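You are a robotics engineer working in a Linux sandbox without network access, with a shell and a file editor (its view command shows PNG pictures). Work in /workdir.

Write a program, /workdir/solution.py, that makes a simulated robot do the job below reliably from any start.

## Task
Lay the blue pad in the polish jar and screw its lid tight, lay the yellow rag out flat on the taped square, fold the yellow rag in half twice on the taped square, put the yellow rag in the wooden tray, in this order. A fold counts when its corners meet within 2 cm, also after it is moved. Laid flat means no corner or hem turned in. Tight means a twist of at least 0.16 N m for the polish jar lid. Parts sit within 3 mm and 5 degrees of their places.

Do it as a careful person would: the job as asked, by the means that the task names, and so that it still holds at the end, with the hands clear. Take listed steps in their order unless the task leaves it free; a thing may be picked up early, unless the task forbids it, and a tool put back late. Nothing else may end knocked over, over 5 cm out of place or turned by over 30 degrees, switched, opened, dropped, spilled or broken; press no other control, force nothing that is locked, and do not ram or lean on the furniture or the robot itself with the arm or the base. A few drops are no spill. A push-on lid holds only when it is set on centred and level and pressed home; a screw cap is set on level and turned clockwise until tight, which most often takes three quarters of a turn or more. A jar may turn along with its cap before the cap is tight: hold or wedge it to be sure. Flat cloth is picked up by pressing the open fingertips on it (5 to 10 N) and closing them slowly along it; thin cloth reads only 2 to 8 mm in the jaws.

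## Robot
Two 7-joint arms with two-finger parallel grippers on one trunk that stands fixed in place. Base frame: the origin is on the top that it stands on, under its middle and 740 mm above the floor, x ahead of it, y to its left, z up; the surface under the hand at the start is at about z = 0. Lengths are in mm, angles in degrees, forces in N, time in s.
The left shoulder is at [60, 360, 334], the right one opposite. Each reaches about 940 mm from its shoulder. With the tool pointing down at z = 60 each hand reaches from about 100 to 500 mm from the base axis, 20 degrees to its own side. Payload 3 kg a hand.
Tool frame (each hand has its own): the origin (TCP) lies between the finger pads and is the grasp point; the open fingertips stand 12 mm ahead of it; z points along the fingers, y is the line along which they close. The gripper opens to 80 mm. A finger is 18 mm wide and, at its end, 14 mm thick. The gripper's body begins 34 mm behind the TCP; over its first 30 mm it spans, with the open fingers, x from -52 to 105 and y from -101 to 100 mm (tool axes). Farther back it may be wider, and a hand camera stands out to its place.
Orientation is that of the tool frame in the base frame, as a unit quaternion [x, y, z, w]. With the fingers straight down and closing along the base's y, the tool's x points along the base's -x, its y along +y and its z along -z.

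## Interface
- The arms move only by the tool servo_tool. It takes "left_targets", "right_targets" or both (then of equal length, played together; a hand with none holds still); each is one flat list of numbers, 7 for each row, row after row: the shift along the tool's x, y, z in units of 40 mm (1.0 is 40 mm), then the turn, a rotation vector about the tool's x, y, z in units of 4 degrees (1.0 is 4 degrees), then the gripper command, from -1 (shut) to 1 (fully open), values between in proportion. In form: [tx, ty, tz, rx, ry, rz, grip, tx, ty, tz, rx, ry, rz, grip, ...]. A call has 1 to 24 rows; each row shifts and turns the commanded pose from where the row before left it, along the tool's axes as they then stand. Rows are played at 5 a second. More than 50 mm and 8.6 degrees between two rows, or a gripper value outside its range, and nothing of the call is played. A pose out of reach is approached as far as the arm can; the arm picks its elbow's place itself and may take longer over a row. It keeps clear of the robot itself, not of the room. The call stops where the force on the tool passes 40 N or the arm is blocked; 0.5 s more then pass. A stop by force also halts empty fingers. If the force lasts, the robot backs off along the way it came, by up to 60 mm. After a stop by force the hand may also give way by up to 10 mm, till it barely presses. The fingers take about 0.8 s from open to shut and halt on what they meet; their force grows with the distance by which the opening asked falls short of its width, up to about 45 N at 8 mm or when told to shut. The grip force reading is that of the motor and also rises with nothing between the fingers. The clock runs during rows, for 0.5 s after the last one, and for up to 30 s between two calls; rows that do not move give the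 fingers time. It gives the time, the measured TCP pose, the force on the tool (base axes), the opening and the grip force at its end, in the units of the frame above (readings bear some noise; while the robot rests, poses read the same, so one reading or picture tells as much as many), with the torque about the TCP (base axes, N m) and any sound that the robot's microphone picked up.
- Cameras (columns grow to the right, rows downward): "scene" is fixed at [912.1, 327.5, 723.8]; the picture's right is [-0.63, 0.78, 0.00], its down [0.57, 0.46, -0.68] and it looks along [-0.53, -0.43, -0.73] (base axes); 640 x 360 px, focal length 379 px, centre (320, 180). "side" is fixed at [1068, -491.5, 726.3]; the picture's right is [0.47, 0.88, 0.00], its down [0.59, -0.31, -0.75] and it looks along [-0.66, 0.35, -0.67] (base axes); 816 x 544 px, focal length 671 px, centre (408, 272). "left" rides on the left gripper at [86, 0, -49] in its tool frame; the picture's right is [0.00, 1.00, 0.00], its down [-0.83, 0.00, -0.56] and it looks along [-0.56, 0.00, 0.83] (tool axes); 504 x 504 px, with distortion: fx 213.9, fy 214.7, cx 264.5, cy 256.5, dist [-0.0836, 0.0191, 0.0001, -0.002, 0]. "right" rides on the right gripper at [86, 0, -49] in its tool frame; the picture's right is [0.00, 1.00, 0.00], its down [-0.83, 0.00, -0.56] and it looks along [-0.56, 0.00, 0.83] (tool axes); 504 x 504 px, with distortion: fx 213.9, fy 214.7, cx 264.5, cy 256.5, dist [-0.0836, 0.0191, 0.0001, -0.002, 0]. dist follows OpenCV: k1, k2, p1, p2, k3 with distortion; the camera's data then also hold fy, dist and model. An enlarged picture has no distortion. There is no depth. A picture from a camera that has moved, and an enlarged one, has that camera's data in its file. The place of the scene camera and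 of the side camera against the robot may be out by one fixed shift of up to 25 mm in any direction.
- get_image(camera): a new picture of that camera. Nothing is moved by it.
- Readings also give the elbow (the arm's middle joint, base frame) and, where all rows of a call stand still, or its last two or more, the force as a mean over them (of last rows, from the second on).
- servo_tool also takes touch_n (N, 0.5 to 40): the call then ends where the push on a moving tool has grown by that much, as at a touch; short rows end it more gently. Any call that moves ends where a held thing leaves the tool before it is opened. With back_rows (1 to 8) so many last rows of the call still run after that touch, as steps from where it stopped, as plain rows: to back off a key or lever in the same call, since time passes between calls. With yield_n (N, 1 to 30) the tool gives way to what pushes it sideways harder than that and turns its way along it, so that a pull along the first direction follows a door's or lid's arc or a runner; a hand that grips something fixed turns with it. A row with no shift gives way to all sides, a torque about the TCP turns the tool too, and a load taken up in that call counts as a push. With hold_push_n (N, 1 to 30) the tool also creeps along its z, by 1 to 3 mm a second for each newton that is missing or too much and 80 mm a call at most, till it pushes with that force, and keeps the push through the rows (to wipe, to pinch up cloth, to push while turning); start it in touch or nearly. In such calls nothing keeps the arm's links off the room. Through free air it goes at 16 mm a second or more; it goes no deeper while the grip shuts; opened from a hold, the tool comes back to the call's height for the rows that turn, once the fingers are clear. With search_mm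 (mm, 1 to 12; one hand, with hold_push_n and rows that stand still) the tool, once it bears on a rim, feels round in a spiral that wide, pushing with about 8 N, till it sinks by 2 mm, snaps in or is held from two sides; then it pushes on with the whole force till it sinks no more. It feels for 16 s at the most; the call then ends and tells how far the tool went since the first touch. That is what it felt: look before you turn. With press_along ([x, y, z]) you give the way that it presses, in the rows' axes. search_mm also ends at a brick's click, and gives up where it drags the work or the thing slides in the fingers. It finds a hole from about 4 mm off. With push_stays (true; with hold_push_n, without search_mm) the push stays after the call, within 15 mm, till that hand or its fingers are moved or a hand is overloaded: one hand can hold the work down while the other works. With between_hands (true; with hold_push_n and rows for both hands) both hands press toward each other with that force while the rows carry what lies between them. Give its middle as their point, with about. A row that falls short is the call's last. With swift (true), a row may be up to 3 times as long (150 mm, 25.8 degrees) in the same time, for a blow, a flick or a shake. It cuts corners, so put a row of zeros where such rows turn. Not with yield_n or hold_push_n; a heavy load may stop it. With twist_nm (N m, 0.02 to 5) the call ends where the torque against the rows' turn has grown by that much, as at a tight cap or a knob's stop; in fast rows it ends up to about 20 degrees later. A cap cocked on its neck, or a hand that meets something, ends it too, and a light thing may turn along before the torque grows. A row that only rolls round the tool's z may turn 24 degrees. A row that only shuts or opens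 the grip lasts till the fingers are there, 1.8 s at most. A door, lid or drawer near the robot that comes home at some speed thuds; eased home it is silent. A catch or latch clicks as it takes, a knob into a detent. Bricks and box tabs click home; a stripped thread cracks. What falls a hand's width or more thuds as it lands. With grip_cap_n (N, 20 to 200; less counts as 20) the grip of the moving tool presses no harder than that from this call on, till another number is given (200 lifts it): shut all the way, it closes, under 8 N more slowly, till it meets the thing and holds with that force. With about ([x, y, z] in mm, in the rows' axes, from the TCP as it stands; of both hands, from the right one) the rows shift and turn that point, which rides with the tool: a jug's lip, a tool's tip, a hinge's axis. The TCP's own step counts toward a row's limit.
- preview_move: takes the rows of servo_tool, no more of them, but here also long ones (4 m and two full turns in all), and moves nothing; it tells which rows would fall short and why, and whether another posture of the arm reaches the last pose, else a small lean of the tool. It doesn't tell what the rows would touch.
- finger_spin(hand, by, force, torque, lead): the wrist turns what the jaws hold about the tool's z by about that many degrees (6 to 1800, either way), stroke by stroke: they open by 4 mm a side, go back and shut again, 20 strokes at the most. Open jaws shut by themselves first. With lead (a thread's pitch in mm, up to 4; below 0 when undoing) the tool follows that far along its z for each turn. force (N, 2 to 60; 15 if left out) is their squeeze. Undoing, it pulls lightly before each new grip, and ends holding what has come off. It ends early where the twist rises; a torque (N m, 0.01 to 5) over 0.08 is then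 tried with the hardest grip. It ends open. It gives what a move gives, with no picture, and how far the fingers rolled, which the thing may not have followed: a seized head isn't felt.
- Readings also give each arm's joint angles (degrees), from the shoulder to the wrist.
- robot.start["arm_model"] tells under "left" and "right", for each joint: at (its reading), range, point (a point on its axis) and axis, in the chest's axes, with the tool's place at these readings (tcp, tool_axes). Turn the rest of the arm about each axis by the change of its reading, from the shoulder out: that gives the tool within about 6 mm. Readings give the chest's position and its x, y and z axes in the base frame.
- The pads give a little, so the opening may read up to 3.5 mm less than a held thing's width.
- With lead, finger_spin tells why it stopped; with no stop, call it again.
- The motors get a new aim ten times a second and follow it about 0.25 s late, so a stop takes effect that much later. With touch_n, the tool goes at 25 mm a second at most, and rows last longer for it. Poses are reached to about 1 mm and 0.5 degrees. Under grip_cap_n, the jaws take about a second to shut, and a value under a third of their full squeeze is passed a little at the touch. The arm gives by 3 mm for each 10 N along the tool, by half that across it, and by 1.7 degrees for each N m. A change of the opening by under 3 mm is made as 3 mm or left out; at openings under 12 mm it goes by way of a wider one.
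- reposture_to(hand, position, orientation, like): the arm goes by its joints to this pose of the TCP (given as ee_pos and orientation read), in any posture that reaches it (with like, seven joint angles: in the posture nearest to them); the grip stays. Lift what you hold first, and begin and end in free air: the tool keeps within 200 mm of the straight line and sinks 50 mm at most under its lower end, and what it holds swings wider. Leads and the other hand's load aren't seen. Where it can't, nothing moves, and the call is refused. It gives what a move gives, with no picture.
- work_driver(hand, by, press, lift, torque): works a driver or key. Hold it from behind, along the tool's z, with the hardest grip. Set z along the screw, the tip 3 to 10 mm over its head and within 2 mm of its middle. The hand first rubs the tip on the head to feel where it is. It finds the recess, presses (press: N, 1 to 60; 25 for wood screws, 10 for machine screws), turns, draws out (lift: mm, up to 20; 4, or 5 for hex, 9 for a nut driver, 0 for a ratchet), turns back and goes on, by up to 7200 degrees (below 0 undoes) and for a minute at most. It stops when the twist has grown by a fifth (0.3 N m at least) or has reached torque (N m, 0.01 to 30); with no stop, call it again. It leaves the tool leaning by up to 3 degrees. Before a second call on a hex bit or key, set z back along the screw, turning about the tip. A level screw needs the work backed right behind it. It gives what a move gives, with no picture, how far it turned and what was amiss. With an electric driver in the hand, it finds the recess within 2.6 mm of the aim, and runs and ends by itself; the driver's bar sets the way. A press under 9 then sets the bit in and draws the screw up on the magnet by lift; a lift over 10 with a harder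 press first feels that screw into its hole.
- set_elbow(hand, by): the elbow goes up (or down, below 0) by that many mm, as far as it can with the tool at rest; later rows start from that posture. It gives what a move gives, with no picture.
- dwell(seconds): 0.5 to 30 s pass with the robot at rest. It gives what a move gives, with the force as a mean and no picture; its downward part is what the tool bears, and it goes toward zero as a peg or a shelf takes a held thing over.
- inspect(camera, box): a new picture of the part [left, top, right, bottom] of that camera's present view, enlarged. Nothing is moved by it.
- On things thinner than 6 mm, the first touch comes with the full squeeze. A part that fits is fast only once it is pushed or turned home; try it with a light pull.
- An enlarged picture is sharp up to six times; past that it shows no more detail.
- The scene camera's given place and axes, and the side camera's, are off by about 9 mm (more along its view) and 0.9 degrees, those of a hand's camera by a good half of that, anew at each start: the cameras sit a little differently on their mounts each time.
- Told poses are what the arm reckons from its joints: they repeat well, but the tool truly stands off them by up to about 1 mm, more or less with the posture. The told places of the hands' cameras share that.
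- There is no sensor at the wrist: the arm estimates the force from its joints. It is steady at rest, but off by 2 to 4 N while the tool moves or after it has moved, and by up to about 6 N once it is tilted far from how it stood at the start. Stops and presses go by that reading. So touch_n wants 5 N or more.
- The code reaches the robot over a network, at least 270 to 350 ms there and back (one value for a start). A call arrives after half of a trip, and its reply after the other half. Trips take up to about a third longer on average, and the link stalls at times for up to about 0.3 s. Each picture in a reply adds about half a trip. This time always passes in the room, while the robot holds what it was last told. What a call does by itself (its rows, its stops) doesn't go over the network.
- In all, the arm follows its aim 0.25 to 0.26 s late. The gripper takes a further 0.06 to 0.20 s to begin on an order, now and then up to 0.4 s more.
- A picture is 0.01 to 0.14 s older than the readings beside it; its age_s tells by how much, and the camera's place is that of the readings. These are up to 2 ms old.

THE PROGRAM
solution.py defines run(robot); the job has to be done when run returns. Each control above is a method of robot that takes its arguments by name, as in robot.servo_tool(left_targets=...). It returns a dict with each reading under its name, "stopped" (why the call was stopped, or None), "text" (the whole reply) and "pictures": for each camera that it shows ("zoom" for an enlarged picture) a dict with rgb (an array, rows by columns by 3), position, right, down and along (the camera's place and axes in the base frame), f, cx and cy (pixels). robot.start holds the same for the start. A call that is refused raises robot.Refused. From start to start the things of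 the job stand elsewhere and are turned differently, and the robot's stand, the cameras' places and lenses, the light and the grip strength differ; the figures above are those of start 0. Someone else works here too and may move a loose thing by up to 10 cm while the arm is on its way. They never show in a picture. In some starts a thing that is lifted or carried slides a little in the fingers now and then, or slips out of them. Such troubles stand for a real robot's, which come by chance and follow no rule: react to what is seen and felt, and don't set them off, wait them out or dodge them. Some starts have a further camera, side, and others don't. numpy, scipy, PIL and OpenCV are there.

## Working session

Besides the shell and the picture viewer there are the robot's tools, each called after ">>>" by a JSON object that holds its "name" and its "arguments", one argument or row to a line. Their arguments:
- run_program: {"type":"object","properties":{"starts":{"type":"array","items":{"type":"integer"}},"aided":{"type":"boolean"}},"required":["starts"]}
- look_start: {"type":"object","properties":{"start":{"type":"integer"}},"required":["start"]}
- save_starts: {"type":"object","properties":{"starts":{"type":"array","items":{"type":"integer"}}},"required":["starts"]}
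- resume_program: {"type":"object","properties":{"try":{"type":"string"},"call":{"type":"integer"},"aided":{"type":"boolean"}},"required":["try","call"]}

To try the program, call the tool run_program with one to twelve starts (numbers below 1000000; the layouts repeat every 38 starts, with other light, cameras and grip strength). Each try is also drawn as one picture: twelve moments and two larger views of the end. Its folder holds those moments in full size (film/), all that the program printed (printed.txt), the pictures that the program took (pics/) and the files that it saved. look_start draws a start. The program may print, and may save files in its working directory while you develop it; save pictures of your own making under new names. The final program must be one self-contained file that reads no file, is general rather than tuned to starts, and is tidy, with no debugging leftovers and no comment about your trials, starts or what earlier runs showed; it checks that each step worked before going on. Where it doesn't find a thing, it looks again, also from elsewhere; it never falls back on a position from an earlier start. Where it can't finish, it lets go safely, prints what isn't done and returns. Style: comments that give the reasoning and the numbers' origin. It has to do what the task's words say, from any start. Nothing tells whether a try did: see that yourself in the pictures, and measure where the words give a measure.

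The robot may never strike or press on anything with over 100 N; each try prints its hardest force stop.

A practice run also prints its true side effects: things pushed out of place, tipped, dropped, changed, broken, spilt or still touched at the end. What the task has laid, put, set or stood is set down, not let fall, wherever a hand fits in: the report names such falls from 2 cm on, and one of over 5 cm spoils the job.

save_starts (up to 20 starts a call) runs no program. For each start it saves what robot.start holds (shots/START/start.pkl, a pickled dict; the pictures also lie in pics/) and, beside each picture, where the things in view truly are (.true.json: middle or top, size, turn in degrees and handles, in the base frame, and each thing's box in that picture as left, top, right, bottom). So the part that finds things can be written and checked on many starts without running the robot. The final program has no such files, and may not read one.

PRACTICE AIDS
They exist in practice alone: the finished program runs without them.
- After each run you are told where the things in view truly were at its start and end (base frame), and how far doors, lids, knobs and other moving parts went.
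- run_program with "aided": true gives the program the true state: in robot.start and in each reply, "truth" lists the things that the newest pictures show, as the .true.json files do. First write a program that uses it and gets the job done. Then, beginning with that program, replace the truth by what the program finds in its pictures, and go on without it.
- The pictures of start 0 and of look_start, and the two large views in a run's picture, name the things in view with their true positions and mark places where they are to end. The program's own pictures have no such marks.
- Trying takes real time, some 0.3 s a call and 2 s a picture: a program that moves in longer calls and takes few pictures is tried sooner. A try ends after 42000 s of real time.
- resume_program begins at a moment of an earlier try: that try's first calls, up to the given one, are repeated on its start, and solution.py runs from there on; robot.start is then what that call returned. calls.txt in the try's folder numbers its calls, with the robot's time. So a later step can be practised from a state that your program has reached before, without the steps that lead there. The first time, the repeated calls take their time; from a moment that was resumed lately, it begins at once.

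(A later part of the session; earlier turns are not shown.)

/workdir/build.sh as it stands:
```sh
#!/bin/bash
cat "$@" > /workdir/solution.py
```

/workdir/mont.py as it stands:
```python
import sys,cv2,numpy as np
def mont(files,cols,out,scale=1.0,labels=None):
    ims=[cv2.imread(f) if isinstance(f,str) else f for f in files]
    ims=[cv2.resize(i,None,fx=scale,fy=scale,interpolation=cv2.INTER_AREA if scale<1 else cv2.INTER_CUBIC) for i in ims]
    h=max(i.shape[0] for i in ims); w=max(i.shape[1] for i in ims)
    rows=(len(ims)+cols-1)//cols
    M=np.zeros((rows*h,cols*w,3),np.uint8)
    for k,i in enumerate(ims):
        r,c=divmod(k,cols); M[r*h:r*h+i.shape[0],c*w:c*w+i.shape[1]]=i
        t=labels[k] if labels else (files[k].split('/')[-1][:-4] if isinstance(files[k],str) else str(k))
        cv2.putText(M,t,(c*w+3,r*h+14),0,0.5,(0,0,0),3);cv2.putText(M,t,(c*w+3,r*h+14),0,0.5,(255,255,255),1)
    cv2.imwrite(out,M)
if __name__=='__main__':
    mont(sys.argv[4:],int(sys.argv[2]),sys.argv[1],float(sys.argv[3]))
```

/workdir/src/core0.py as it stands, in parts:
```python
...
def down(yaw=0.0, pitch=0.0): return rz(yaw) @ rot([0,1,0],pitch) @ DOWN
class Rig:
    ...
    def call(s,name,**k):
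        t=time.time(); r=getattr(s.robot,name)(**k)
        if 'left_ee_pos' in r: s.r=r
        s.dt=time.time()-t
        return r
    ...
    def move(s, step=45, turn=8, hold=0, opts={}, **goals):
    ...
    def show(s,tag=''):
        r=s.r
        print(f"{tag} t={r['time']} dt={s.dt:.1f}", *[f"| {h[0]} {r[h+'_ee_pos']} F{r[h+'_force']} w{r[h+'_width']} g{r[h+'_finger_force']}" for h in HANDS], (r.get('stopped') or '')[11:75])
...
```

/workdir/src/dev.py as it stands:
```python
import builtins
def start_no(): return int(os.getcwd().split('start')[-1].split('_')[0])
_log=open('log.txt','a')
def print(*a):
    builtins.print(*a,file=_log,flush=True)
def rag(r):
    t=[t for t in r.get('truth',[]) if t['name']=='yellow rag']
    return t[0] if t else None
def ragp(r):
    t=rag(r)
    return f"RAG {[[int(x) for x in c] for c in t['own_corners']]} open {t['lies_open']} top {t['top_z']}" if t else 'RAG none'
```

>>> {"name": "run_program", "arguments": {
  "starts": [0,1,2,3,4,5,6,7,8,10,13,14],
  "aided": true
}}

```text
start 0: the program ran to its end; ended at 55 s after 25 calls; force stops 0; side effects: none; picture: runs/005_start0/film.png
truly, at the start (base frame, mm): polish jar middle [467.0, 188.0, 38.0], turned 161.0 degrees; blue polish pad middle [542.0, 163.0, 20.0], turned 161.0 degrees; polish jar lid middle [649.0, 168.0, 16.0], turned 90.0 degrees; yellow rag middle [472.0, -135.0, 19.0], its own corners [[579.0, -167.0, 1.0], [546.0, -86.0, 1.0], [496.0, -42.0, 24.0], [334.0, -226.0, 2.0]], 29% lying open; taped square top [480.0, -140.0, 0.0], turned 90.0 degrees; wooden tray top [545.0, -499.0, 6.0], turned 83.0 degrees; polish board middle [542.0, 163.0, 6.0], turned 161.0 degrees; wooden tray middle [545.0, -499.0, 20.0], turned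 83.0 degrees
truly, at the end (base frame, mm): polish jar middle [467.0, 188.0, 38.0], turned 161.0 degrees; blue polish pad middle [542.0, 163.0, 20.0], turned 161.0 degrees; polish jar lid middle [649.0, 168.0, 16.0], turned 90.0 degrees; yellow rag middle [506.0, -130.0, 13.0], its own corners [[566.0, -250.0, 1.0], [544.0, 14.0, 1.0], [447.0, 18.0, 39.0], [470.0, -306.0, 4.0]], 32% lying open; taped square top [480.0, -140.0, 0.0], turned 90.0 degrees; wooden tray top [545.0, -499.0, 6.0], turned 83.0 degrees; polish board middle [542.0, 163.0, 6.0], turned 161.0 degrees

start 1: the program ran to its end; ended at 50 s after 25 calls; force stops 0; side effects: none; picture: runs/005_start1/film.png
truly, at the start (base frame, mm): polish jar middle [427.0, 193.0, 38.0], turned 164.0 degrees; blue polish pad middle [635.0, 179.0, 15.0], turned 50.0 degrees; polish jar lid middle [605.0, 108.0, 15.0], turned 114.0 degrees; yellow rag middle [472.0, -135.0, 19.0], its own corners [[579.0, -167.0, 1.0], [546.0, -86.0, 1.0], [496.0, -42.0, 24.0], [334.0, -226.0, 2.0]], 29% lying open; taped square top [480.0, -140.0, 0.0], turned 90.0 degrees; wooden tray top [479.0, -508.0, 6.0], turned 102.0 degrees; polish board middle [504.0, 171.0, 6.0], turned 164.0 degrees; wooden tray middle [479.0, -508.0, 20.0], turned 102.0 degrees
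truly, at the end (base frame, mm): polish jar middle [427.0, 193.0, 38.0], turned 164.0 degrees; blue polish pad middle [635.0, 179.0, 15.0], turned 50.0 degrees; polish jar lid middle [605.0, 108.0, 15.0], turned 114.0 degrees; yellow rag middle [521.0, -136.0, 13.0], its own corners [[582.0, -226.0, 1.0], [605.0, -68.0, 1.0], [532.0, -56.0, 59.0], [475.0, -305.0, 6.0]], 35% lying open; taped square top [480.0, -140.0, 0.0], turned 90.0 degrees; wooden tray top [479.0, -508.0, 6.0], turned 102.0 degrees; polish board middle [504.0, 171.0, 6.0], turned 164.0 degrees

start 2: the program ran to its end; ended at 47 s after 26 calls; force stops 1, the hardest at 40 N; side effects: none; picture: runs/005_start2/film.png
truly, at the start (base frame, mm): polish jar middle [461.0, 175.0, 38.0], turned 174.0 degrees; blue polish pad middle [541.0, 166.0, 20.0], turned 174.0 degrees; polish jar lid middle [622.0, 178.0, 19.0], turned -51.0 degrees; yellow rag middle [472.0, -135.0, 19.0], its own corners [[579.0, -167.0, 1.0], [546.0, -86.0, 1.0], [496.0, -42.0, 24.0], [334.0, -226.0, 2.0]], 29% lying open; taped square top [480.0, -140.0, 0.0], turned 90.0 degrees; wooden tray top [473.0, -491.0, 6.0], turned 90.0 degrees; polish board middle [541.0, 166.0, 6.0], turned 174.0 degrees; wooden tray middle [473.0, -491.0, 20.0], turned 90.0 degrees
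truly, at the end (base frame, mm): polish jar middle [461.0, 175.0, 38.0], turned 174.0 degrees; blue polish pad middle [541.0, 166.0, 20.0], turned 174.0 degrees; polish jar lid middle [622.0, 178.0, 19.0], turned -51.0 degrees; yellow rag middle [528.0, -143.0, 12.0], its own corners [[551.0, -237.0, 1.0], [584.0, -60.0, 1.0], [443.0, 36.0, 3.0], [425.0, -293.0, 1.0]], 42% lying open; taped square top [480.0, -140.0, 0.0], turned 90.0 degrees; wooden tray top [473.0, -491.0, 6.0], turned 90.0 degrees; polish board middle [541.0, 166.0, 6.0], turned 174.0 degrees

start 3: the program ran to its end; ended at 45 s after 25 calls; force stops 0; side effects: none; picture: runs/005_start3/film.png
truly, at the start (base frame, mm): polish jar middle [451.0, 167.0, 38.0], turned 174.0 degrees; blue polish pad middle [530.0, 159.0, 20.0], turned 174.0 degrees; polish jar lid middle [632.0, 188.0, 16.0], turned -35.0 degrees; yellow rag middle [472.0, -135.0, 19.0], its own corners [[579.0, -167.0, 1.0], [546.0, -86.0, 1.0], [496.0, -42.0, 24.0], [334.0, -226.0, 2.0]], 29% lying open; taped square top [480.0, -140.0, 0.0], turned 90.0 degrees; wooden tray top [524.0, -503.0, 6.0], turned 92.0 degrees; polish board middle [530.0, 159.0, 6.0], turned 174.0 degrees; wooden tray middle [524.0, -503.0, 20.0], turned 92.0 degrees
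truly, at the end (base frame, mm): polish jar middle [451.0, 167.0, 38.0], turned 174.0 degrees; blue polish pad middle [530.0, 159.0, 20.0], turned 174.0 degrees; polish jar lid middle [632.0, 188.0, 16.0], turned -35.0 degrees; yellow rag middle [504.0, -166.0, 14.0], its own corners [[590.0, -213.0, 1.0], [576.0, -39.0, 1.0], [526.0, -55.0, 12.0], [449.0, -358.0, 1.0]], 35% lying open; taped square top [480.0, -140.0, 0.0], turned 90.0 degrees; wooden tray top [524.0, -503.0, 6.0], turned 92.0 degrees; polish board middle [530.0, 159.0, 6.0], turned 174.0 degrees

start 4: the program ran to its end; ended at 47 s after 25 calls; force stops 0; side effects: none; picture: runs/005_start4/film.png
truly, at the start (base frame, mm): polish jar middle [424.0, 187.0, 38.0], turned 173.0 degrees; blue polish pad middle [504.0, 177.0, 20.0], turned 173.0 degrees; polish jar lid middle [605.0, 199.0, 17.0], turned -16.0 degrees; yellow rag middle [472.0, -135.0, 19.0], its own corners [[579.0, -167.0, 1.0], [546.0, -86.0, 1.0], [496.0, -42.0, 24.0], [334.0, -226.0, 2.0]], 29% lying open; taped square top [480.0, -140.0, 0.0], turned 90.0 degrees; wooden tray top [534.0, -507.0, 6.0], turned 85.0 degrees; polish board middle [504.0, 177.0, 6.0], turned 173.0 degrees; wooden tray middle [534.0, -507.0, 20.0], turned 85.0 degrees
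truly, at the end (base frame, mm): polish jar middle [424.0, 187.0, 38.0], turned 173.0 degrees; blue polish pad middle [504.0, 177.0, 20.0], turned 173.0 degrees; polish jar lid middle [605.0, 199.0, 17.0], turned -16.0 degrees; yellow rag middle [516.0, -162.0, 10.0], its own corners [[595.0, -211.0, 1.0], [588.0, -36.0, 1.0], [530.0, -47.0, 16.0], [422.0, -336.0, 2.0]], 41% lying open; taped square top [480.0, -140.0, 0.0], turned 90.0 degrees; wooden tray top [534.0, -507.0, 6.0], turned 85.0 degrees; polish board middle [504.0, 177.0, 6.0], turned 173.0 degrees

start 5: the program ran to its end; ended at 43 s after 26 calls; force stops 1, the hardest at 40 N; side effects: none; picture: runs/005_start5/film.png
truly, at the start (base frame, mm): polish jar middle [460.0, 180.0, 38.0], turned 164.0 degrees; blue polish pad middle [537.0, 157.0, 20.0], turned 164.0 degrees; polish jar lid middle [650.0, 158.0, 15.0], turned -65.0 degrees; yellow rag middle [472.0, -135.0, 19.0], its own corners [[579.0, -167.0, 1.0], [546.0, -86.0, 1.0], [496.0, -42.0, 24.0], [334.0, -226.0, 2.0]], 29% lying open; taped square top [480.0, -140.0, 0.0], turned 90.0 degrees; wooden tray top [474.0, -490.0, 6.0], turned 93.0 degrees; polish board middle [537.0, 157.0, 6.0], turned 164.0 degrees; wooden tray middle [474.0, -490.0, 20.0], turned 93.0 degrees
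truly, at the end (base frame, mm): polish jar middle [460.0, 180.0, 38.0], turned 164.0 degrees; blue polish pad middle [537.0, 157.0, 20.0], turned 164.0 degrees; polish jar lid middle [650.0, 158.0, 15.0], turned -65.0 degrees; yellow rag middle [537.0, -47.0, 21.0], its own corners [[555.0, -190.0, 29.0], [553.0, -21.0, 1.0], [445.0, 28.0, 6.0], [494.0, -47.0, 1.0]], 24% lying open; taped square top [480.0, -140.0, 0.0], turned 90.0 degrees; wooden tray top [474.0, -490.0, 6.0], turned 93.0 degrees; polish board middle [537.0, 157.0, 6.0], turned 164.0 degrees

start 6: the program ran to its end; ended at 55 s after 25 calls; force stops 0; side effects: none; picture: runs/005_start6/film.png
truly, at the start (base frame, mm): polish jar middle [465.0, 148.0, 38.0], turned -163.0 degrees; blue polish pad middle [541.0, 171.0, 20.0], turned -163.0 degrees; polish jar lid middle [646.0, 196.0, 19.0], turned 62.0 degrees; yellow rag middle [472.0, -135.0, 19.0], its own corners [[579.0, -167.0, 1.0], [546.0, -86.0, 1.0], [496.0, -42.0, 24.0], [334.0, -226.0, 2.0]], 29% lying open; taped square top [480.0, -140.0, 0.0], turned 90.0 degrees; wooden tray top [526.0, -499.0, 6.0], turned 98.0 degrees; polish board middle [541.0, 171.0, 6.0], turned -163.0 degrees; wooden tray middle [526.0, -499.0, 20.0], turned 98.0 degrees
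truly, at the end (base frame, mm): polish jar middle [465.0, 148.0, 38.0], turned -163.0 degrees; blue polish pad middle [541.0, 171.0, 20.0], turned -163.0 degrees; polish jar lid middle [646.0, 196.0, 19.0], turned 62.0 degrees; yellow rag middle [523.0, -135.0, 13.0], its own corners [[599.0, -205.0, 1.0], [581.0, -28.0, 1.0], [414.0, 24.0, 1.0], [477.0, -302.0, 1.0]], 37% lying open; taped square top [480.0, -140.0, 0.0], turned 90.0 degrees; wooden tray top [526.0, -499.0, 6.0], turned 98.0 degrees; polish board middle [541.0, 171.0, 6.0], turned -163.0 degrees

start 7: the program ran to its end; ended at 44 s after 25 calls; force stops 0; side effects: none; picture: runs/005_start7/film.png
truly, at the start (base frame, mm): polish jar middle [433.0, 179.0, 38.0], turned 180.0 degrees; blue polish pad middle [513.0, 178.0, 20.0], turned 180.0 degrees; polish jar lid middle [633.0, 178.0, 18.0], turned -163.0 degrees; yellow rag middle [472.0, -135.0, 19.0], its own corners [[579.0, -167.0, 1.0], [546.0, -86.0, 1.0], [496.0, -42.0, 24.0], [334.0, -226.0, 2.0]], 29% lying open; taped square top [480.0, -140.0, 0.0], turned 90.0 degrees; wooden tray top [570.0, -493.0, 6.0], turned 87.0 degrees; polish board middle [513.0, 178.0, 6.0], turned 180.0 degrees; wooden tray middle [570.0, -493.0, 20.0], turned 87.0 degrees
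truly, at the end (base frame, mm): polish jar middle [433.0, 179.0, 38.0], turned 180.0 degrees; blue polish pad middle [513.0, 178.0, 20.0], turned 180.0 degrees; polish jar lid middle [633.0, 178.0, 18.0], turned -163.0 degrees; yellow rag middle [526.0, -54.0, 27.0], its own corners [[566.0, -181.0, 24.0], [626.0, -50.0, 1.0], [451.0, 98.0, 1.0], [556.0, 9.0, 1.0]], 23% lying open; taped square top [480.0, -140.0, 0.0], turned 90.0 degrees; wooden tray top [570.0, -493.0, 6.0], turned 87.0 degrees; polish board middle [513.0, 178.0, 6.0], turned 180.0 degrees

start 8: the program ran to its end; ended at 46 s after 25 calls; force stops 0; side effects: none; picture: runs/005_start8/film.png
truly, at the start (base frame, mm): polish jar middle [427.0, 191.0, 38.0], turned 173.0 degrees; blue polish pad middle [506.0, 181.0, 20.0], turned 173.0 degrees; polish jar lid middle [618.0, 124.0, 14.0], turned 142.0 degrees; yellow rag middle [472.0, -135.0, 19.0], its own corners [[579.0, -167.0, 1.0], [546.0, -86.0, 1.0], [496.0, -42.0, 24.0], [334.0, -226.0, 2.0]], 29% lying open; taped square top [480.0, -140.0, 0.0], turned 90.0 degrees; wooden tray top [561.0, -490.0, 6.0], turned 86.0 degrees; polish board middle [506.0, 181.0, 6.0], turned 173.0 degrees; wooden tray middle [561.0, -490.0, 20.0], turned 86.0 degrees
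truly, at the end (base frame, mm): polish jar middle [427.0, 191.0, 38.0], turned 173.0 degrees; blue polish pad middle [506.0, 181.0, 20.0], turned 173.0 degrees; polish jar lid middle [618.0, 124.0, 14.0], turned 142.0 degrees; yellow rag middle [496.0, -135.0, 14.0], its own corners [[577.0, -259.0, 7.0], [576.0, -23.0, 1.0], [524.0, -76.0, 30.0], [446.0, -298.0, 1.0]], 30% lying open; taped square top [480.0, -140.0, 0.0], turned 90.0 degrees; wooden tray top [561.0, -490.0, 6.0], turned 86.0 degrees; polish board middle [506.0, 181.0, 6.0], turned 173.0 degrees

start 10: the program ran to its end; ended at 47 s after 25 calls; force stops 0; side effects: none; picture: runs/005_start10/film.png
truly, at the start (base frame, mm): polish jar middle [503.0, 168.0, 38.0], turned -175.0 degrees; blue polish pad middle [583.0, 175.0, 20.0], turned -175.0 degrees; polish jar lid middle [662.0, 182.0, 19.0], turned -175.0 degrees; yellow rag middle [472.0, -135.0, 19.0], its own corners [[579.0, -167.0, 1.0], [546.0, -86.0, 1.0], [496.0, -42.0, 24.0], [334.0, -226.0, 2.0]], 29% lying open; taped square top [480.0, -140.0, 0.0], turned 90.0 degrees; wooden tray top [567.0, -492.0, 6.0], turned 91.0 degrees; polish board middle [583.0, 175.0, 6.0], turned -175.0 degrees; wooden tray middle [567.0, -492.0, 20.0], turned 91.0 degrees
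truly, at the end (base frame, mm): polish jar middle [503.0, 168.0, 38.0], turned -175.0 degrees; blue polish pad middle [583.0, 175.0, 20.0], turned -175.0 degrees; polish jar lid middle [662.0, 182.0, 19.0], turned -175.0 degrees; yellow rag middle [519.0, -43.0, 19.0], its own corners [[592.0, -168.0, 6.0], [594.0, -3.0, 5.0], [413.0, 122.0, 1.0], [493.0, -30.0, 1.0]], 26% lying open; taped square top [480.0, -140.0, 0.0], turned 90.0 degrees; wooden tray top [567.0, -492.0, 6.0], turned 91.0 degrees; polish board middle [583.0, 175.0, 6.0], turned -175.0 degrees

start 13: the program ran to its end; ended at 48 s after 26 calls; force stops 1, the hardest at 40 N; side effects: none; picture: runs/005_start13/film.png
truly, at the start (base frame, mm): polish jar middle [629.0, 94.0, 33.0], turned 82.0 degrees; blue polish pad middle [534.0, 183.0, 20.0], turned 163.0 degrees; polish jar lid middle [662.0, 181.0, 14.0], turned -101.0 degrees; yellow rag middle [472.0, -135.0, 19.0], its own corners [[579.0, -167.0, 1.0], [546.0, -86.0, 1.0], [496.0, -42.0, 24.0], [334.0, -226.0, 2.0]], 29% lying open; taped square top [480.0, -140.0, 0.0], turned 90.0 degrees; wooden tray top [498.0, -505.0, 6.0], turned 80.0 degrees; polish board middle [534.0, 183.0, 6.0], turned 163.0 degrees; wooden tray middle [498.0, -505.0, 20.0], turned 80.0 degrees
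truly, at the end (base frame, mm): polish jar middle [629.0, 94.0, 33.0], turned 82.0 degrees; blue polish pad middle [534.0, 183.0, 20.0], turned 163.0 degrees; polish jar lid middle [662.0, 181.0, 14.0], turned -101.0 degrees; yellow rag middle [514.0, -144.0, 13.0], its own corners [[552.0, -246.0, 1.0], [560.0, -54.0, 1.0], [437.0, 28.0, 1.0], [472.0, -295.0, 1.0]], 32% lying open; taped square top [480.0, -140.0, 0.0], turned 90.0 degrees; wooden tray top [498.0, -505.0, 6.0], turned 80.0 degrees; polish board middle [534.0, 183.0, 6.0], turned 163.0 degrees

start 14: the program ran to its end; ended at 49 s after 26 calls; force stops 1, the hardest at 40 N; side effects: none; picture: runs/005_start14/film.png
truly, at the start (base frame, mm): polish jar middle [446.0, 176.0, 38.0], turned 172.0 degrees; blue polish pad middle [526.0, 166.0, 20.0], turned 172.0 degrees; polish jar lid middle [610.0, 171.0, 19.0], turned 82.0 degrees; yellow rag middle [472.0, -135.0, 19.0], its own corners [[579.0, -167.0, 1.0], [546.0, -86.0, 1.0], [496.0, -42.0, 24.0], [334.0, -226.0, 2.0]], 29% lying open; taped square top [480.0, -140.0, 0.0], turned 90.0 degrees; wooden tray top [477.0, -493.0, 6.0], turned 93.0 degrees; polish board middle [526.0, 166.0, 6.0], turned 172.0 degrees; wooden tray middle [477.0, -493.0, 20.0], turned 93.0 degrees
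truly, at the end (base frame, mm): polish jar middle [446.0, 176.0, 38.0], turned 172.0 degrees; blue polish pad middle [526.0, 166.0, 20.0], turned 172.0 degrees; polish jar lid middle [610.0, 171.0, 19.0], turned 82.0 degrees; yellow rag middle [512.0, -49.0, 21.0], its own corners [[584.0, -164.0, 11.0], [609.0, -22.0, 1.0], [409.0, 68.0, 1.0], [552.0, 37.0, 1.0]], 23% lying open; taped square top [480.0, -140.0, 0.0], turned 90.0 degrees; wooden tray top [477.0, -493.0, 6.0], turned 93.0 degrees; polish board middle [526.0, 166.0, 6.0], turned 172.0 degrees
```

```bash
cd /workdir; for s in 0 1 2 3 4 5 6 7 8 10 13 14; do echo -n "$s: "; grep -E "^(pinch|again|lift|up|lay)" runs/005_start$s/log.txt | sed -E 's/F\[[^]]*\]//g; s/\[[^]]*\]//g; s/dt=[0-9.]+//; s/\| [lr]//g; s/  +/ /g' | cut -c1-46 | awk 'NR<=4 || /^up/' | tr '\n' ';'; echo; done; cat runs/005_start2/log.txt | cut -c1-200; ls runs/005_start2/pics/*.png; python3 mont.py pics/m1.png 4 0.55 $(for s in 0 2 4 8; do ls runs/005_start$s/pics/*side.png | sed -n 2p; done;for s in 0 2 4 8; do ls runs/005_start$s/pics/*side.png | sed -n 3p; done; for s in 0 2 4 8; do ls runs/005_start$s/pics/*right.png | tail -1; done)
```

```text
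0: pinch t=16.6 w80.0 g0.0 w2.8 g9.5 ;lift t=18.3 w80.0 g0.0 w2.8 g8.6 ;pinch t=31.8 w2.4 g9.3 w2.8 g9.2 ;lift t=33.2 w2.0 g7.8 w2.8 g8.9 ;up t=38.7 w2.0 g7.3 w2.8 g9.2 row 14 (left han;up t=40.2 w2.0 g7.8 w2.8 g9.5 ;
1: pinch t=10.7 w80.0 g0.1 w2.4 g19.8 ;lift t=12.3 w80.0 g0.0 w2.4 g20.0 ;pinch t=25.9 w4.0 g6.6 w2.4 g19.4 ;lift t=27.3 w2.4 g3.9 w2.4 g20.2 ;up t=33.0 w2.4 g3.8 w2.4 g20.0 ;up t=34.7 w2.4 g2.7 w2.4 g20.0 ;
2: pinch t=6.8 w80.0 g0.1 w49.9 g0.1 row 5 (right;again t=9.7 w80.0 g0.1 w1.6 g29.9 ;lift t=11.3 w80.0 g0.2 w1.6 g29.5 ;pinch t=24.9 w2.0 g7.3 w1.6 g29.7 ;up t=31.2 w2.0 g7.9 w1.6 g29.8 ;up t=33.0 w2.0 g7.6 w1.6 g29.6 ;
3: pinch t=12.8 w80.1 g0.0 w3.0 g3.7 ;lift t=14.4 w80.1 g0.1 w3.0 g2.7 ;pinch t=21.9 w1.8 g28.7 w3.0 g3.4 ;lift t=23.3 w1.8 g29.2 w3.0 g3.5 ;up t=28.5 w1.8 g29.2 w3.0 g3.3 ;up t=30.1 w1.8 g29.2 w3.0 g3.1 ;
4: pinch t=13.3 w79.9 g0.0 w3.1 g5.8 ;lift t=15.0 w79.9 g0.1 w3.1 g5.6 ;pinch t=23.3 w2.0 g39.4 w3.1 g6.0 ;lift t=24.8 w2.0 g39.4 w3.1 g5.5 ;up t=30.7 w2.0 g39.0 w3.1 g5.8 ;up t=32.1 w2.0 g39.1 w3.1 g5.4 ;
5: pinch t=8.1 w80.1 g0.1 w25.5 g0.1 row 5 (right;again t=9.6 w80.1 g0.1 w0.0 g25.7 ;lift t=11.3 w80.1 g0.0 w0.0 g25.6 ;pinch t=18.9 w3.1 g11.1 w0.0 g26.1 ;up t=26.1 w3.1 g11.8 w0.0 g25.8 ;up t=27.6 w3.1 g11.5 w0.0 g25.2 ;
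6: pinch t=10.2 w80.0 g0.1 w2.2 g44.2 ;lift t=12.0 w80.0 g0.1 w2.2 g44.5 ;pinch t=30.3 w1.9 g17.5 w2.2 g43.9 ;lift t=32.5 w1.9 g17.5 w2.2 g43.9 ;up t=37.6 w1.9 g16.8 w2.2 g43.5 ;up t=39.8 w1.9 g16.5 w2.2 g44.0 ;
7: pinch t=9.6 w79.9 g0.1 w0.0 g17.6 ;lift t=11.2 w79.9 g0.1 w0.0 g17.2 ;pinch t=20.1 w2.2 g21.6 w0.0 g17.4 ;lift t=21.6 w2.2 g21.8 w0.0 g17.8 ;up t=27.3 w2.2 g21.7 w0.0 g17.3 ;up t=28.8 w2.2 g21.7 w0.0 g17.4 ;
8: pinch t=12.7 w80.0 g0.1 w2.8 g4.9 ;lift t=14.4 w80.0 g0.1 w2.8 g4.6 ;pinch t=21.8 w1.9 g36.0 w2.8 g5.2 ;lift t=23.2 w1.9 g35.7 w2.8 g4.6 ;up t=28.9 w1.9 g35.9 w2.8 g4.9 ;up t=31.2 w1.9 g35.6 w2.8 g5.4 ;
10: pinch t=8.8 w80.0 g0.1 w0.0 g19.0 ;lift t=10.4 w80.0 g0.1 w0.0 g19.6 ;pinch t=23.6 w2.8 g6.5 w0.0 g18.8 ;lift t=25.3 w2.8 g6.0 w0.0 g18.2 ;up t=30.2 w2.5 g6.3 w0.0 g18.9 ;up t=31.7 w2.5 g5.7 w0.0 g19.1 ;
13: pinch t=7.6 w79.9 g0.1 w50.0 g0.0 row 5 (right;again t=10.9 w79.9 g0.0 w2.5 g25.4 ;lift t=12.5 w79.9 g0.0 w2.5 g24.4 ;pinch t=26.1 w3.1 g9.9 w2.5 g24.9 ;up t=32.1 w2.2 g7.7 w2.5 g25.0 ;up t=33.1 w2.2 g7.3 w2.5 g25.4 ;
14: pinch t=8.9 w79.9 g0.1 w0.0 g0.1 row 5 (right ;again t=10.4 w79.9 g0.0 w0.0 g0.1 ;lift t=12.7 w79.9 g0.0 w0.0 g0.1 ;pinch t=24.5 w2.6 g6.4 w0.0 g0.1 ;up t=31.1 w2.2 g5.4 w0.0 g0.0 ;up t=33.4 w2.2 g4.9 w0.0 g0.0 ;
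over t=3.6 dt=8.5 | l [479.9, 99.7, 250.2] F[-0.9, 0.0, -0.2] w80.0 g0.0 | r [351.3, -208.9, 60.3] F[-2.0, 0.1, -2.0] w60.1 g0.1 
pinch t=6.8 dt=14.4 | l [480.0, 99.8, 250.1] F[0.0, 0.4, -1.5] w80.0 g0.1 | r [351.9, -207.6, 14.1] F[-2.9, -0.4, 0.6] w49.9 g0.1 row 5 (right hand): the force on the tool passed its limit at 40
again t=9.7 dt=31.1 | l [480.0, 99.7, 250.1] F[0.0, 0.6, -1.5] w80.0 g0.1 | r [351.7, -207.7, 14.6] F[-1.5, 0.4, -3.1] w1.6 g29.9 
lift t=11.3 dt=18.4 | l [480.0, 99.6, 250.1] F[0.5, -0.3, -0.8] w80.0 g0.2 | r [339.9, -259.8, 69.7] F[-1.1, 1.0, -0.8] w1.6 g29.5 
RAG [[579, -165, 1], [546, -86, 1], [441, -24, 24], [335, -285, 46]] open 0.3 top 71.0
[441. -24.  24.]
over t=14.3 dt=22.3 | l [428.9, -29.7, 59.6] F[-0.7, -0.5, 1.3] w60.1 g0.0 | r [340.0, -259.8, 69.7] F[-1.4, 1.1, -1.1] w1.6 g30.0 
pinch t=24.9 dt=86.5 | l [429.1, -30.4, 14.2] F[-1.7, -1.3, 3.0] w2.0 g7.3 | r [340.0, -259.7, 69.7] F[-1.2, 1.1, -1.2] w1.6 g29.7 
lift t=26.4 dt=15.1 | l [429.2, -29.7, 72.8] F[-0.2, 1.2, 0.7] w2.0 g7.5 | r [339.9, -259.7, 69.7] F[-1.3, 1.3, -1.1] w1.6 g29.8 
up t=31.2 dt=63.8 | l [471.0, -23.2, 309.8] F[-1.9, -1.0, 0.5] w2.0 g7.9 | r [460.7, -260.3, 322.0] F[-0.9, 0.0, -3.3] w1.6 g29.8 
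up t=33.0 dt=20.4 | l [535.8, -11.1, 322.3] F[-1.0, 0.2, 2.2] w2.0 g7.6 | r [541.3, -267.6, 330.9] F[-1.7, -0.9, -2.5] w1.6 g29.6 
RAG [[548, -244, 1], [586, -60, 1], [525, 6, 327], [536, -293, 306]] open 0.14 top 327.0
lay t=35.0 dt=10.7 | l [536.8, -10.8, 320.2] F[-1.4, -0.3, 0.6] w2.0 g7.6 | r [545.8, -269.2, 310.8] F[-1.1, 1.2, -2.4] w1.6 g29.9 
lay t=36.2 dt=13.6 | l [516.1, -8.0, 290.5] F[1.5, -1.3, 2.0] w2.0 g7.0 | r [517.8, -270.1, 272.1] F[-1.2, -1.1, -1.1] w1.6 g30.6 
lay t=39.1 dt=14.0 | l [493.9, -3.9, 254.4] F[0.1, 0.0, 0.7] w2.0 g6.7 | r [486.9, -270.9, 225.1] F[-1.4, 0.5, -0.5] w1.6 g30.3 
open t=41.4 dt=48.2 | l [494.1, -3.0, 254.4] F[-1.4, -0.7, 1.4] w40.2 g0.0 | r [487.0, -271.0, 225.3] F[-1.3, 0.4, -0.5] w39.8 g0.0 
RAG [[551, -237, 1], [584, -60, 1], [443, 36, 3], [425, -293, 1]] open 0.42 top 47.0
runs/005_start2/pics/000_left.png
runs/005_start2/pics/000_right.png
runs/005_start2/pics/000_scene.png
runs/005_start2/pics/000_side.png
runs/005_start2/pics/008_right.png
runs/005_start2/pics/009_scene.png
runs/005_start2/pics/015_left.png
runs/005_start2/pics/019_side.png
runs/005_start2/pics/020_scene.png
runs/005_start2/pics/026_side.png
runs/005_start2/pics/031_right.png
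```

View /workdir/pics/m1.png

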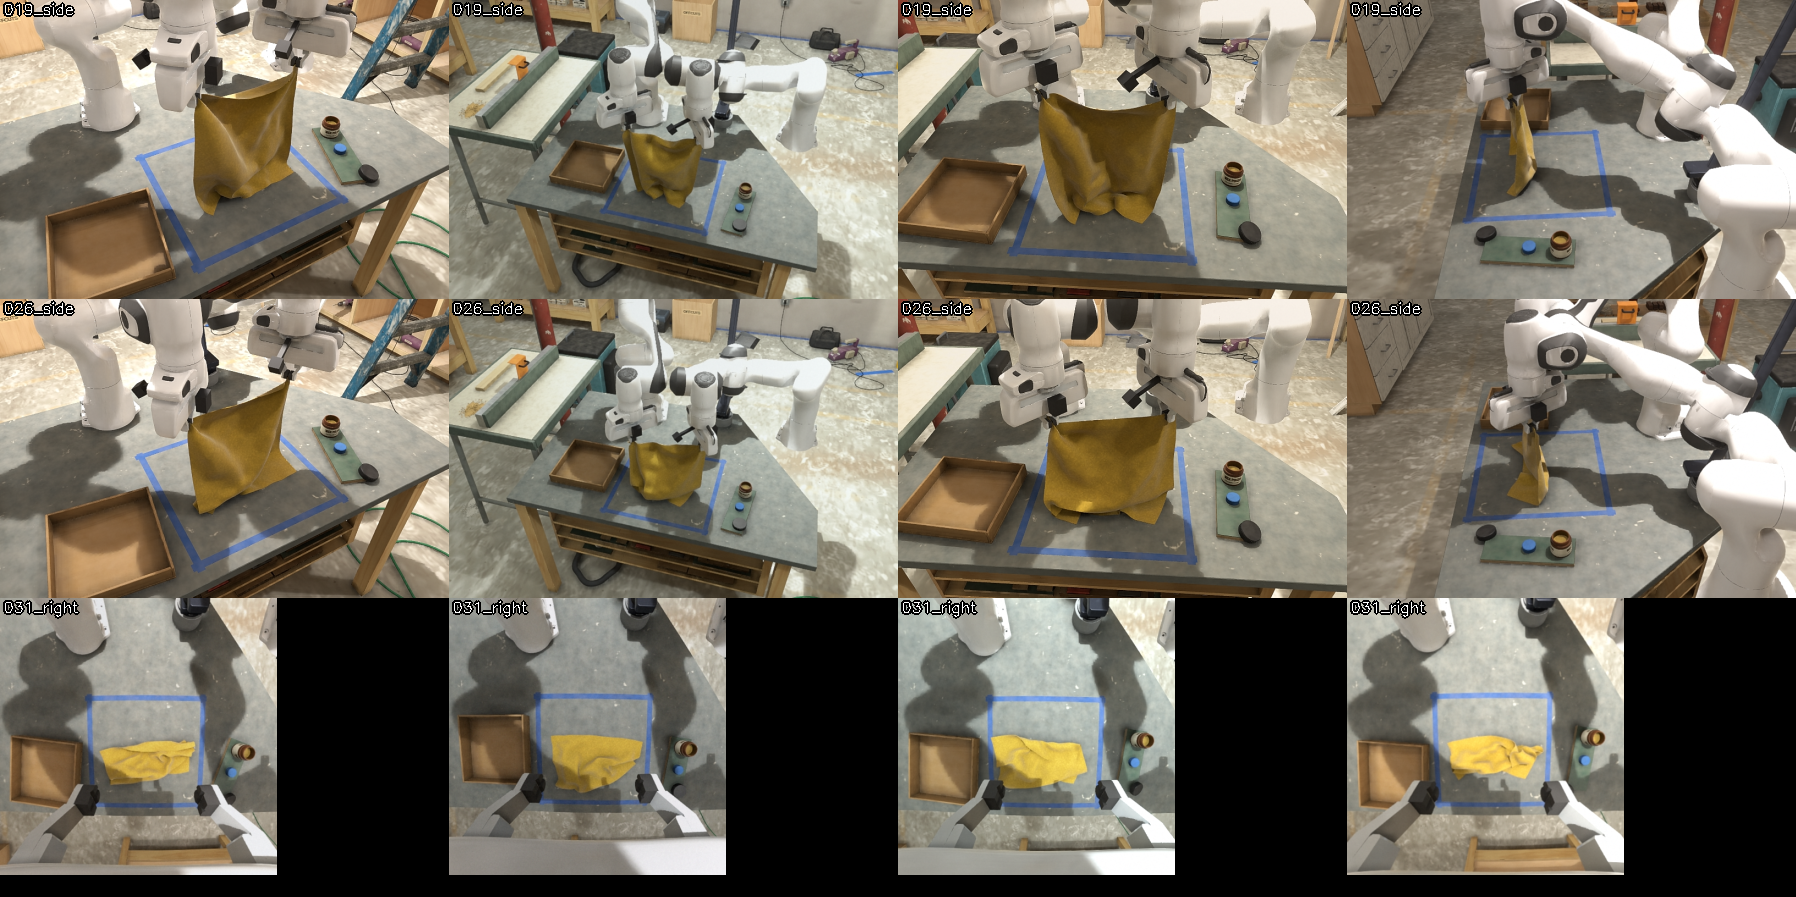

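```bash
cd /workdir; for s in 0 1 2 3 4 5 6 7 8 10 13 14; do stat -c '%w %y' runs/005_start$s/log.txt | cut -c12-19,47-55; done | tr '\n' ';'; cat > src/e4.py <<'E'
def txt(g):
    print('   ',[l for l in g.r['text'].split('\n') if not l.startswith(('left_','right_','chest','time'))], g.r['left_joint angles'], g.r['right_joint angles'])
def run(robot):
    g=Rig(robot)
    g.move(right=([340,-260,100],down(45),20),left=([430,-30,100],down(20),20)); g.show(); txt(g)
    g.move(right=([480,-260,360],down(45)),left=([480,-20,360],down(135)),step=30); g.show('up'); txt(g)
    g.move(right=([620,-275,340],down(45)),left=([620,-5,340],down(135)),step=30,hold=4); g.show('up'); txt(g)
    g.move(right=([620,-275,340],down(45)),left=([620,-5,340],down(-45)),step=45); g.show('up'); txt(g)
    g.move(right=([620,-275,340],down(45)),left=([620,-5,340],down(-45)),step=45); g.show('up'); txt(g)
    g.move(right=([350,-275,100],down(45)),left=([350,-5,100],down(-45)),step=45); g.show('up'); txt(g)
    g.move(right=([350,-275,100],down(45)),left=([350,-5,100],down(-45)),step=45); g.show('up'); txt(g)
    r=g.call('preview_move',right_targets=[2,0,0,0,0,0,0, 2,0,0,0,0,0,0]); print(r['text'], r.keys())
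    g.move(right=([450,-275,100],down(0)),left=([450,-5,100],down(0)),step=45); g.show('up'); txt(g)
    g.move(right=([450,-245,100],down(0)),left=([450,-35,100],down(0)),step=15); g.show('near'); txt(g)
    g.move(right=([450,-240,100],down(-90)),left=([450,60,100],down(90)),step=45); g.show('back'); txt(g)
    g.move(right=([450,-200,100],down(-90)),left=([450,-80,100],down(90)),step=25); g.show('back'); txt(g)
E
./build.sh src/core0.py src/dev.py src/e4.py
```

```text
15:26:01 15:35:22;15:26:00 15:34:03;15:26:47 15:34:36;15:26:51 15:33:31;15:26:51 15:33:54;15:26:51 15:32:52;15:25:59 15:36:22;15:26:00 15:31:53;15:26:51 15:33:32;15:26:45 15:32:58;15:26:00 15:33:41;15:26:02 15:32:32;
```

>>> {"name": "run_program", "arguments": {
  "starts": [2]
}}

```text
start 2: the program ran to its end; ended at 27 s after 12 calls; force stops 1, the hardest at 47 N; side effects: none; picture: runs/006_start2/film.png
truly, at the start (base frame, mm): polish jar middle [461.0, 175.0, 38.0], turned 174.0 degrees; blue polish pad middle [541.0, 166.0, 20.0], turned 174.0 degrees; polish jar lid middle [622.0, 178.0, 19.0], turned -51.0 degrees; yellow rag middle [472.0, -135.0, 19.0], its own corners [[579.0, -167.0, 1.0], [546.0, -86.0, 1.0], [496.0, -42.0, 24.0], [334.0, -226.0, 2.0]], 29% lying open; taped square top [480.0, -140.0, 0.0], turned 90.0 degrees; wooden tray top [473.0, -491.0, 6.0], turned 90.0 degrees; polish board middle [541.0, 166.0, 6.0], turned 174.0 degrees; wooden tray middle [473.0, -491.0, 20.0], turned 90.0 degrees
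truly, at the end (base frame, mm): polish jar middle [461.0, 175.0, 38.0], turned 174.0 degrees; blue polish pad middle [541.0, 166.0, 20.0], turned 174.0 degrees; polish jar lid middle [622.0, 178.0, 19.0], turned -51.0 degrees; yellow rag middle [472.0, -135.0, 19.0], its own corners [[579.0, -167.0, 1.0], [546.0, -86.0, 1.0], [496.0, -42.0, 24.0], [334.0, -226.0, 2.0]], 29% lying open; taped square top [480.0, -140.0, 0.0], turned 90.0 degrees; wooden tray top [473.0, -491.0, 6.0], turned 90.0 degrees; polish board middle [541.0, 166.0, 6.0], turned 174.0 degrees; wooden tray middle [473.0, -491.0, 20.0], turned 90.0 degrees
```

```bash
cd /workdir; cat $(ls -d runs/* | tail -1)/log.txt | sed -E 's/F\[[^]]*\]//g'
```

```text
 t=2.9 dt=7.1 | l [430.0, -30.1, 99.6]  w19.9 g0.1 | r [340.4, -260.7, 99.4]  w19.9 g0.0 
    ["left joints allow a turn about the tool's z of: [310.0, -90.0]", "right joints allow a turn about the tool's z of: [190.0, -170.0]"] [38.3, 21.0, 7.8, 129.8, -5.6, 29.6, 70.5] [-4.7, -9.1, 30.0, 173.6, 18.3, 15.3, -37.9]
up t=6.7 dt=13.4 | l [468.0, -22.9, 300.5]  w19.9 g0.1 | r [451.0, -259.5, 309.0]  w19.9 g0.0 
    ['left hand out of reach, approached as far as the arm can: row 12 (row 12: the arm would meet the other arm; short by 9.0 mm and 4.0 degrees)', "left joints allow a turn about the tool's z of: [350.0, 0.0]", "right joints allow a turn about the tool's z of: [0.0, -180.0]"] [121.0, 45.8, -92.6, 115.2, 48.1, 74.6, 118.9] [-8.2, -25.6, 21.7, 146.7, 10.8, 57.4, -39.3]
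up t=7.7 dt=3.1 | l [485.4, -20.2, 304.1]  w19.9 g0.0 | r [479.1, -262.4, 314.0]  w19.9 g0.0 
    ['left hand out of reach, approached as far as the arm can: row 1 (row 1: the arm would meet the other arm; short by 9.0 mm and 2.0 degrees)', "left joints allow a turn about the tool's z of: [350.0, 0.0]", "right joints allow a turn about the tool's z of: [0.0, -180.0]"] [116.9, 50.7, -93.2, 112.0, 52.0, 78.7, 118.6] [-9.8, -20.6, 21.9, 141.8, 8.9, 57.6, -39.0]
up t=12.6 dt=14.8 | l [620.9, -4.5, 340.6]  w19.9 g0.0 | r [619.1, -275.0, 340.1]  w19.9 g0.0 
    ["left joints allow a turn about the tool's z of: [190.0, -160.0]", "right joints allow a turn about the tool's z of: [150.0, -170.0]"] [78.1, 33.9, -58.9, 87.2, 29.6, 75.5, -29.2] [-12.4, 2.8, 21.4, 114.1, -1.2, 63.0, -35.6]
up t=13.6 dt=2.7 | l [619.3, -5.2, 340.0]  w19.9 g0.0 | r [620.0, -274.7, 340.0]  w19.9 g0.0 
    ["left joints allow a turn about the tool's z of: [190.0, -160.0]", "right joints allow a turn about the tool's z of: [150.0, -170.0]"] [78.0, 33.9, -58.8, 87.1, 29.7, 76.0, -28.4] [-12.4, 3.2, 21.4, 113.6, -1.2, 63.7, -35.6]
up t=16.4 dt=10.4 | l [351.3, -3.3, 98.0]  w19.9 g0.0 | r [350.2, -274.2, 100.1]  w19.9 g0.2 
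    ["left joints allow a turn about the tool's z of: [210.0, -150.0]", "right joints allow a turn about the tool's z of: [190.0, -190.0]"] [110.9, 23.6, -54.4, 141.6, 39.4, 30.2, -21.4] [-4.5, -8.3, 25.5, 173.1, 14.1, 14.9, -37.9]
up t=17.4 dt=2.8 | l [350.0, -6.1, 99.9]  w19.9 g0.2 | r [350.4, -275.1, 100.2]  w19.9 g0.1 
    ["left joints allow a turn about the tool's z of: [210.0, -150.0]", "right joints allow a turn about the tool's z of: [190.0, -190.0]"] [111.0, 23.1, -54.3, 141.6, 39.5, 30.1, -21.4] [-4.5, -8.4, 25.3, 173.1, 14.2, 15.0, -38.2]
right hand would fall short: row 1, 2 (row 1: joint 4 at its end (1 is at the shoulder); short by 28.0 mm and 0.0 degrees; no clear posture reaches the last pose from here; it does with the tool turned by [-11.0, 11.0, 0.0] degrees about the base axes) dict_keys(['stopped', 'text', 'right hand would fall short', 'pictures'])
up t=19.8 dt=6.7 | l [450.4, -4.6, 100.2]  w19.9 g0.1 | r [449.3, -274.8, 100.0]  w19.9 g0.1 
    ["left joints allow a turn about the tool's z of: [290.0, -110.0]", "right joints allow a turn about the tool's z of: [100.0, -270.0]"] [100.7, 36.8, -56.0, 127.0, 48.6, 41.6, 10.7] [-14.2, 5.0, 25.1, 156.2, -6.5, 19.6, 17.1]
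near t=21.2 dt=5.5 | l [449.8, -35.3, 99.6]  w19.9 g0.2 | r [449.8, -245.3, 100.5]  w19.9 g0.1 
    ["left joints allow a turn about the tool's z of: [290.0, -50.0]", "right joints allow a turn about the tool's z of: [100.0, -270.0]"] [100.9, 39.6, -55.0, 122.8, 48.8, 43.4, 13.1] [-11.4, 5.9, 26.2, 155.2, -7.8, 19.3, 22.1]
back t=24.5 dt=7.9 | l [449.3, 60.2, 100.2]  w19.9 g0.1 | r [450.2, -240.6, 99.7]  w19.9 g0.0 
    ["left joints allow a turn about the tool's z of: [330.0, -30.0]", "right joints allow a turn about the tool's z of: [10.0, -360.0]"] [110.6, 45.1, -69.4, 134.0, 63.7, 47.8, 85.6] [-0.3, 5.8, 16.3, 154.8, -4.6, 19.5, 110.1]
back t=27.2 dt=10.7 | l [452.9, -16.3, 98.0]  w19.9 g0.1 | r [451.5, -226.1, 96.3]  w19.9 g0.0 row 6 (left hand): the force on the tool passed its limit at 47 
    ['left hand out of reach, approached as far as the arm can: row 5 (row 5: the arm would meet the other arm; short by 23.0 mm and 0.0 degrees)', 'right hand out of reach, approached as far as the arm can: row 5 (row 5: the arm would meet the other arm; short by 6.0 mm and 0.0 degrees)', "left joints allow a turn about the tool's z of: [360.0, -20.0]", "right joints allow a turn about the tool's z of: [10.0, -360.0]", 'stops so far: 1, the hardest at 47 N', 'stopped in row 6 (left hand): the force on the tool passed its limit at 47 N (the readings are from after the stop) (hand on the other arm); the commanded pose is now the measured one'] [82.5, 27.1, -37.0, 128.3, 35.7, 31.6, 107.7] [-0.9, 7.3, 18.7, 154.0, 1.9, 18.5, 106.6]
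```

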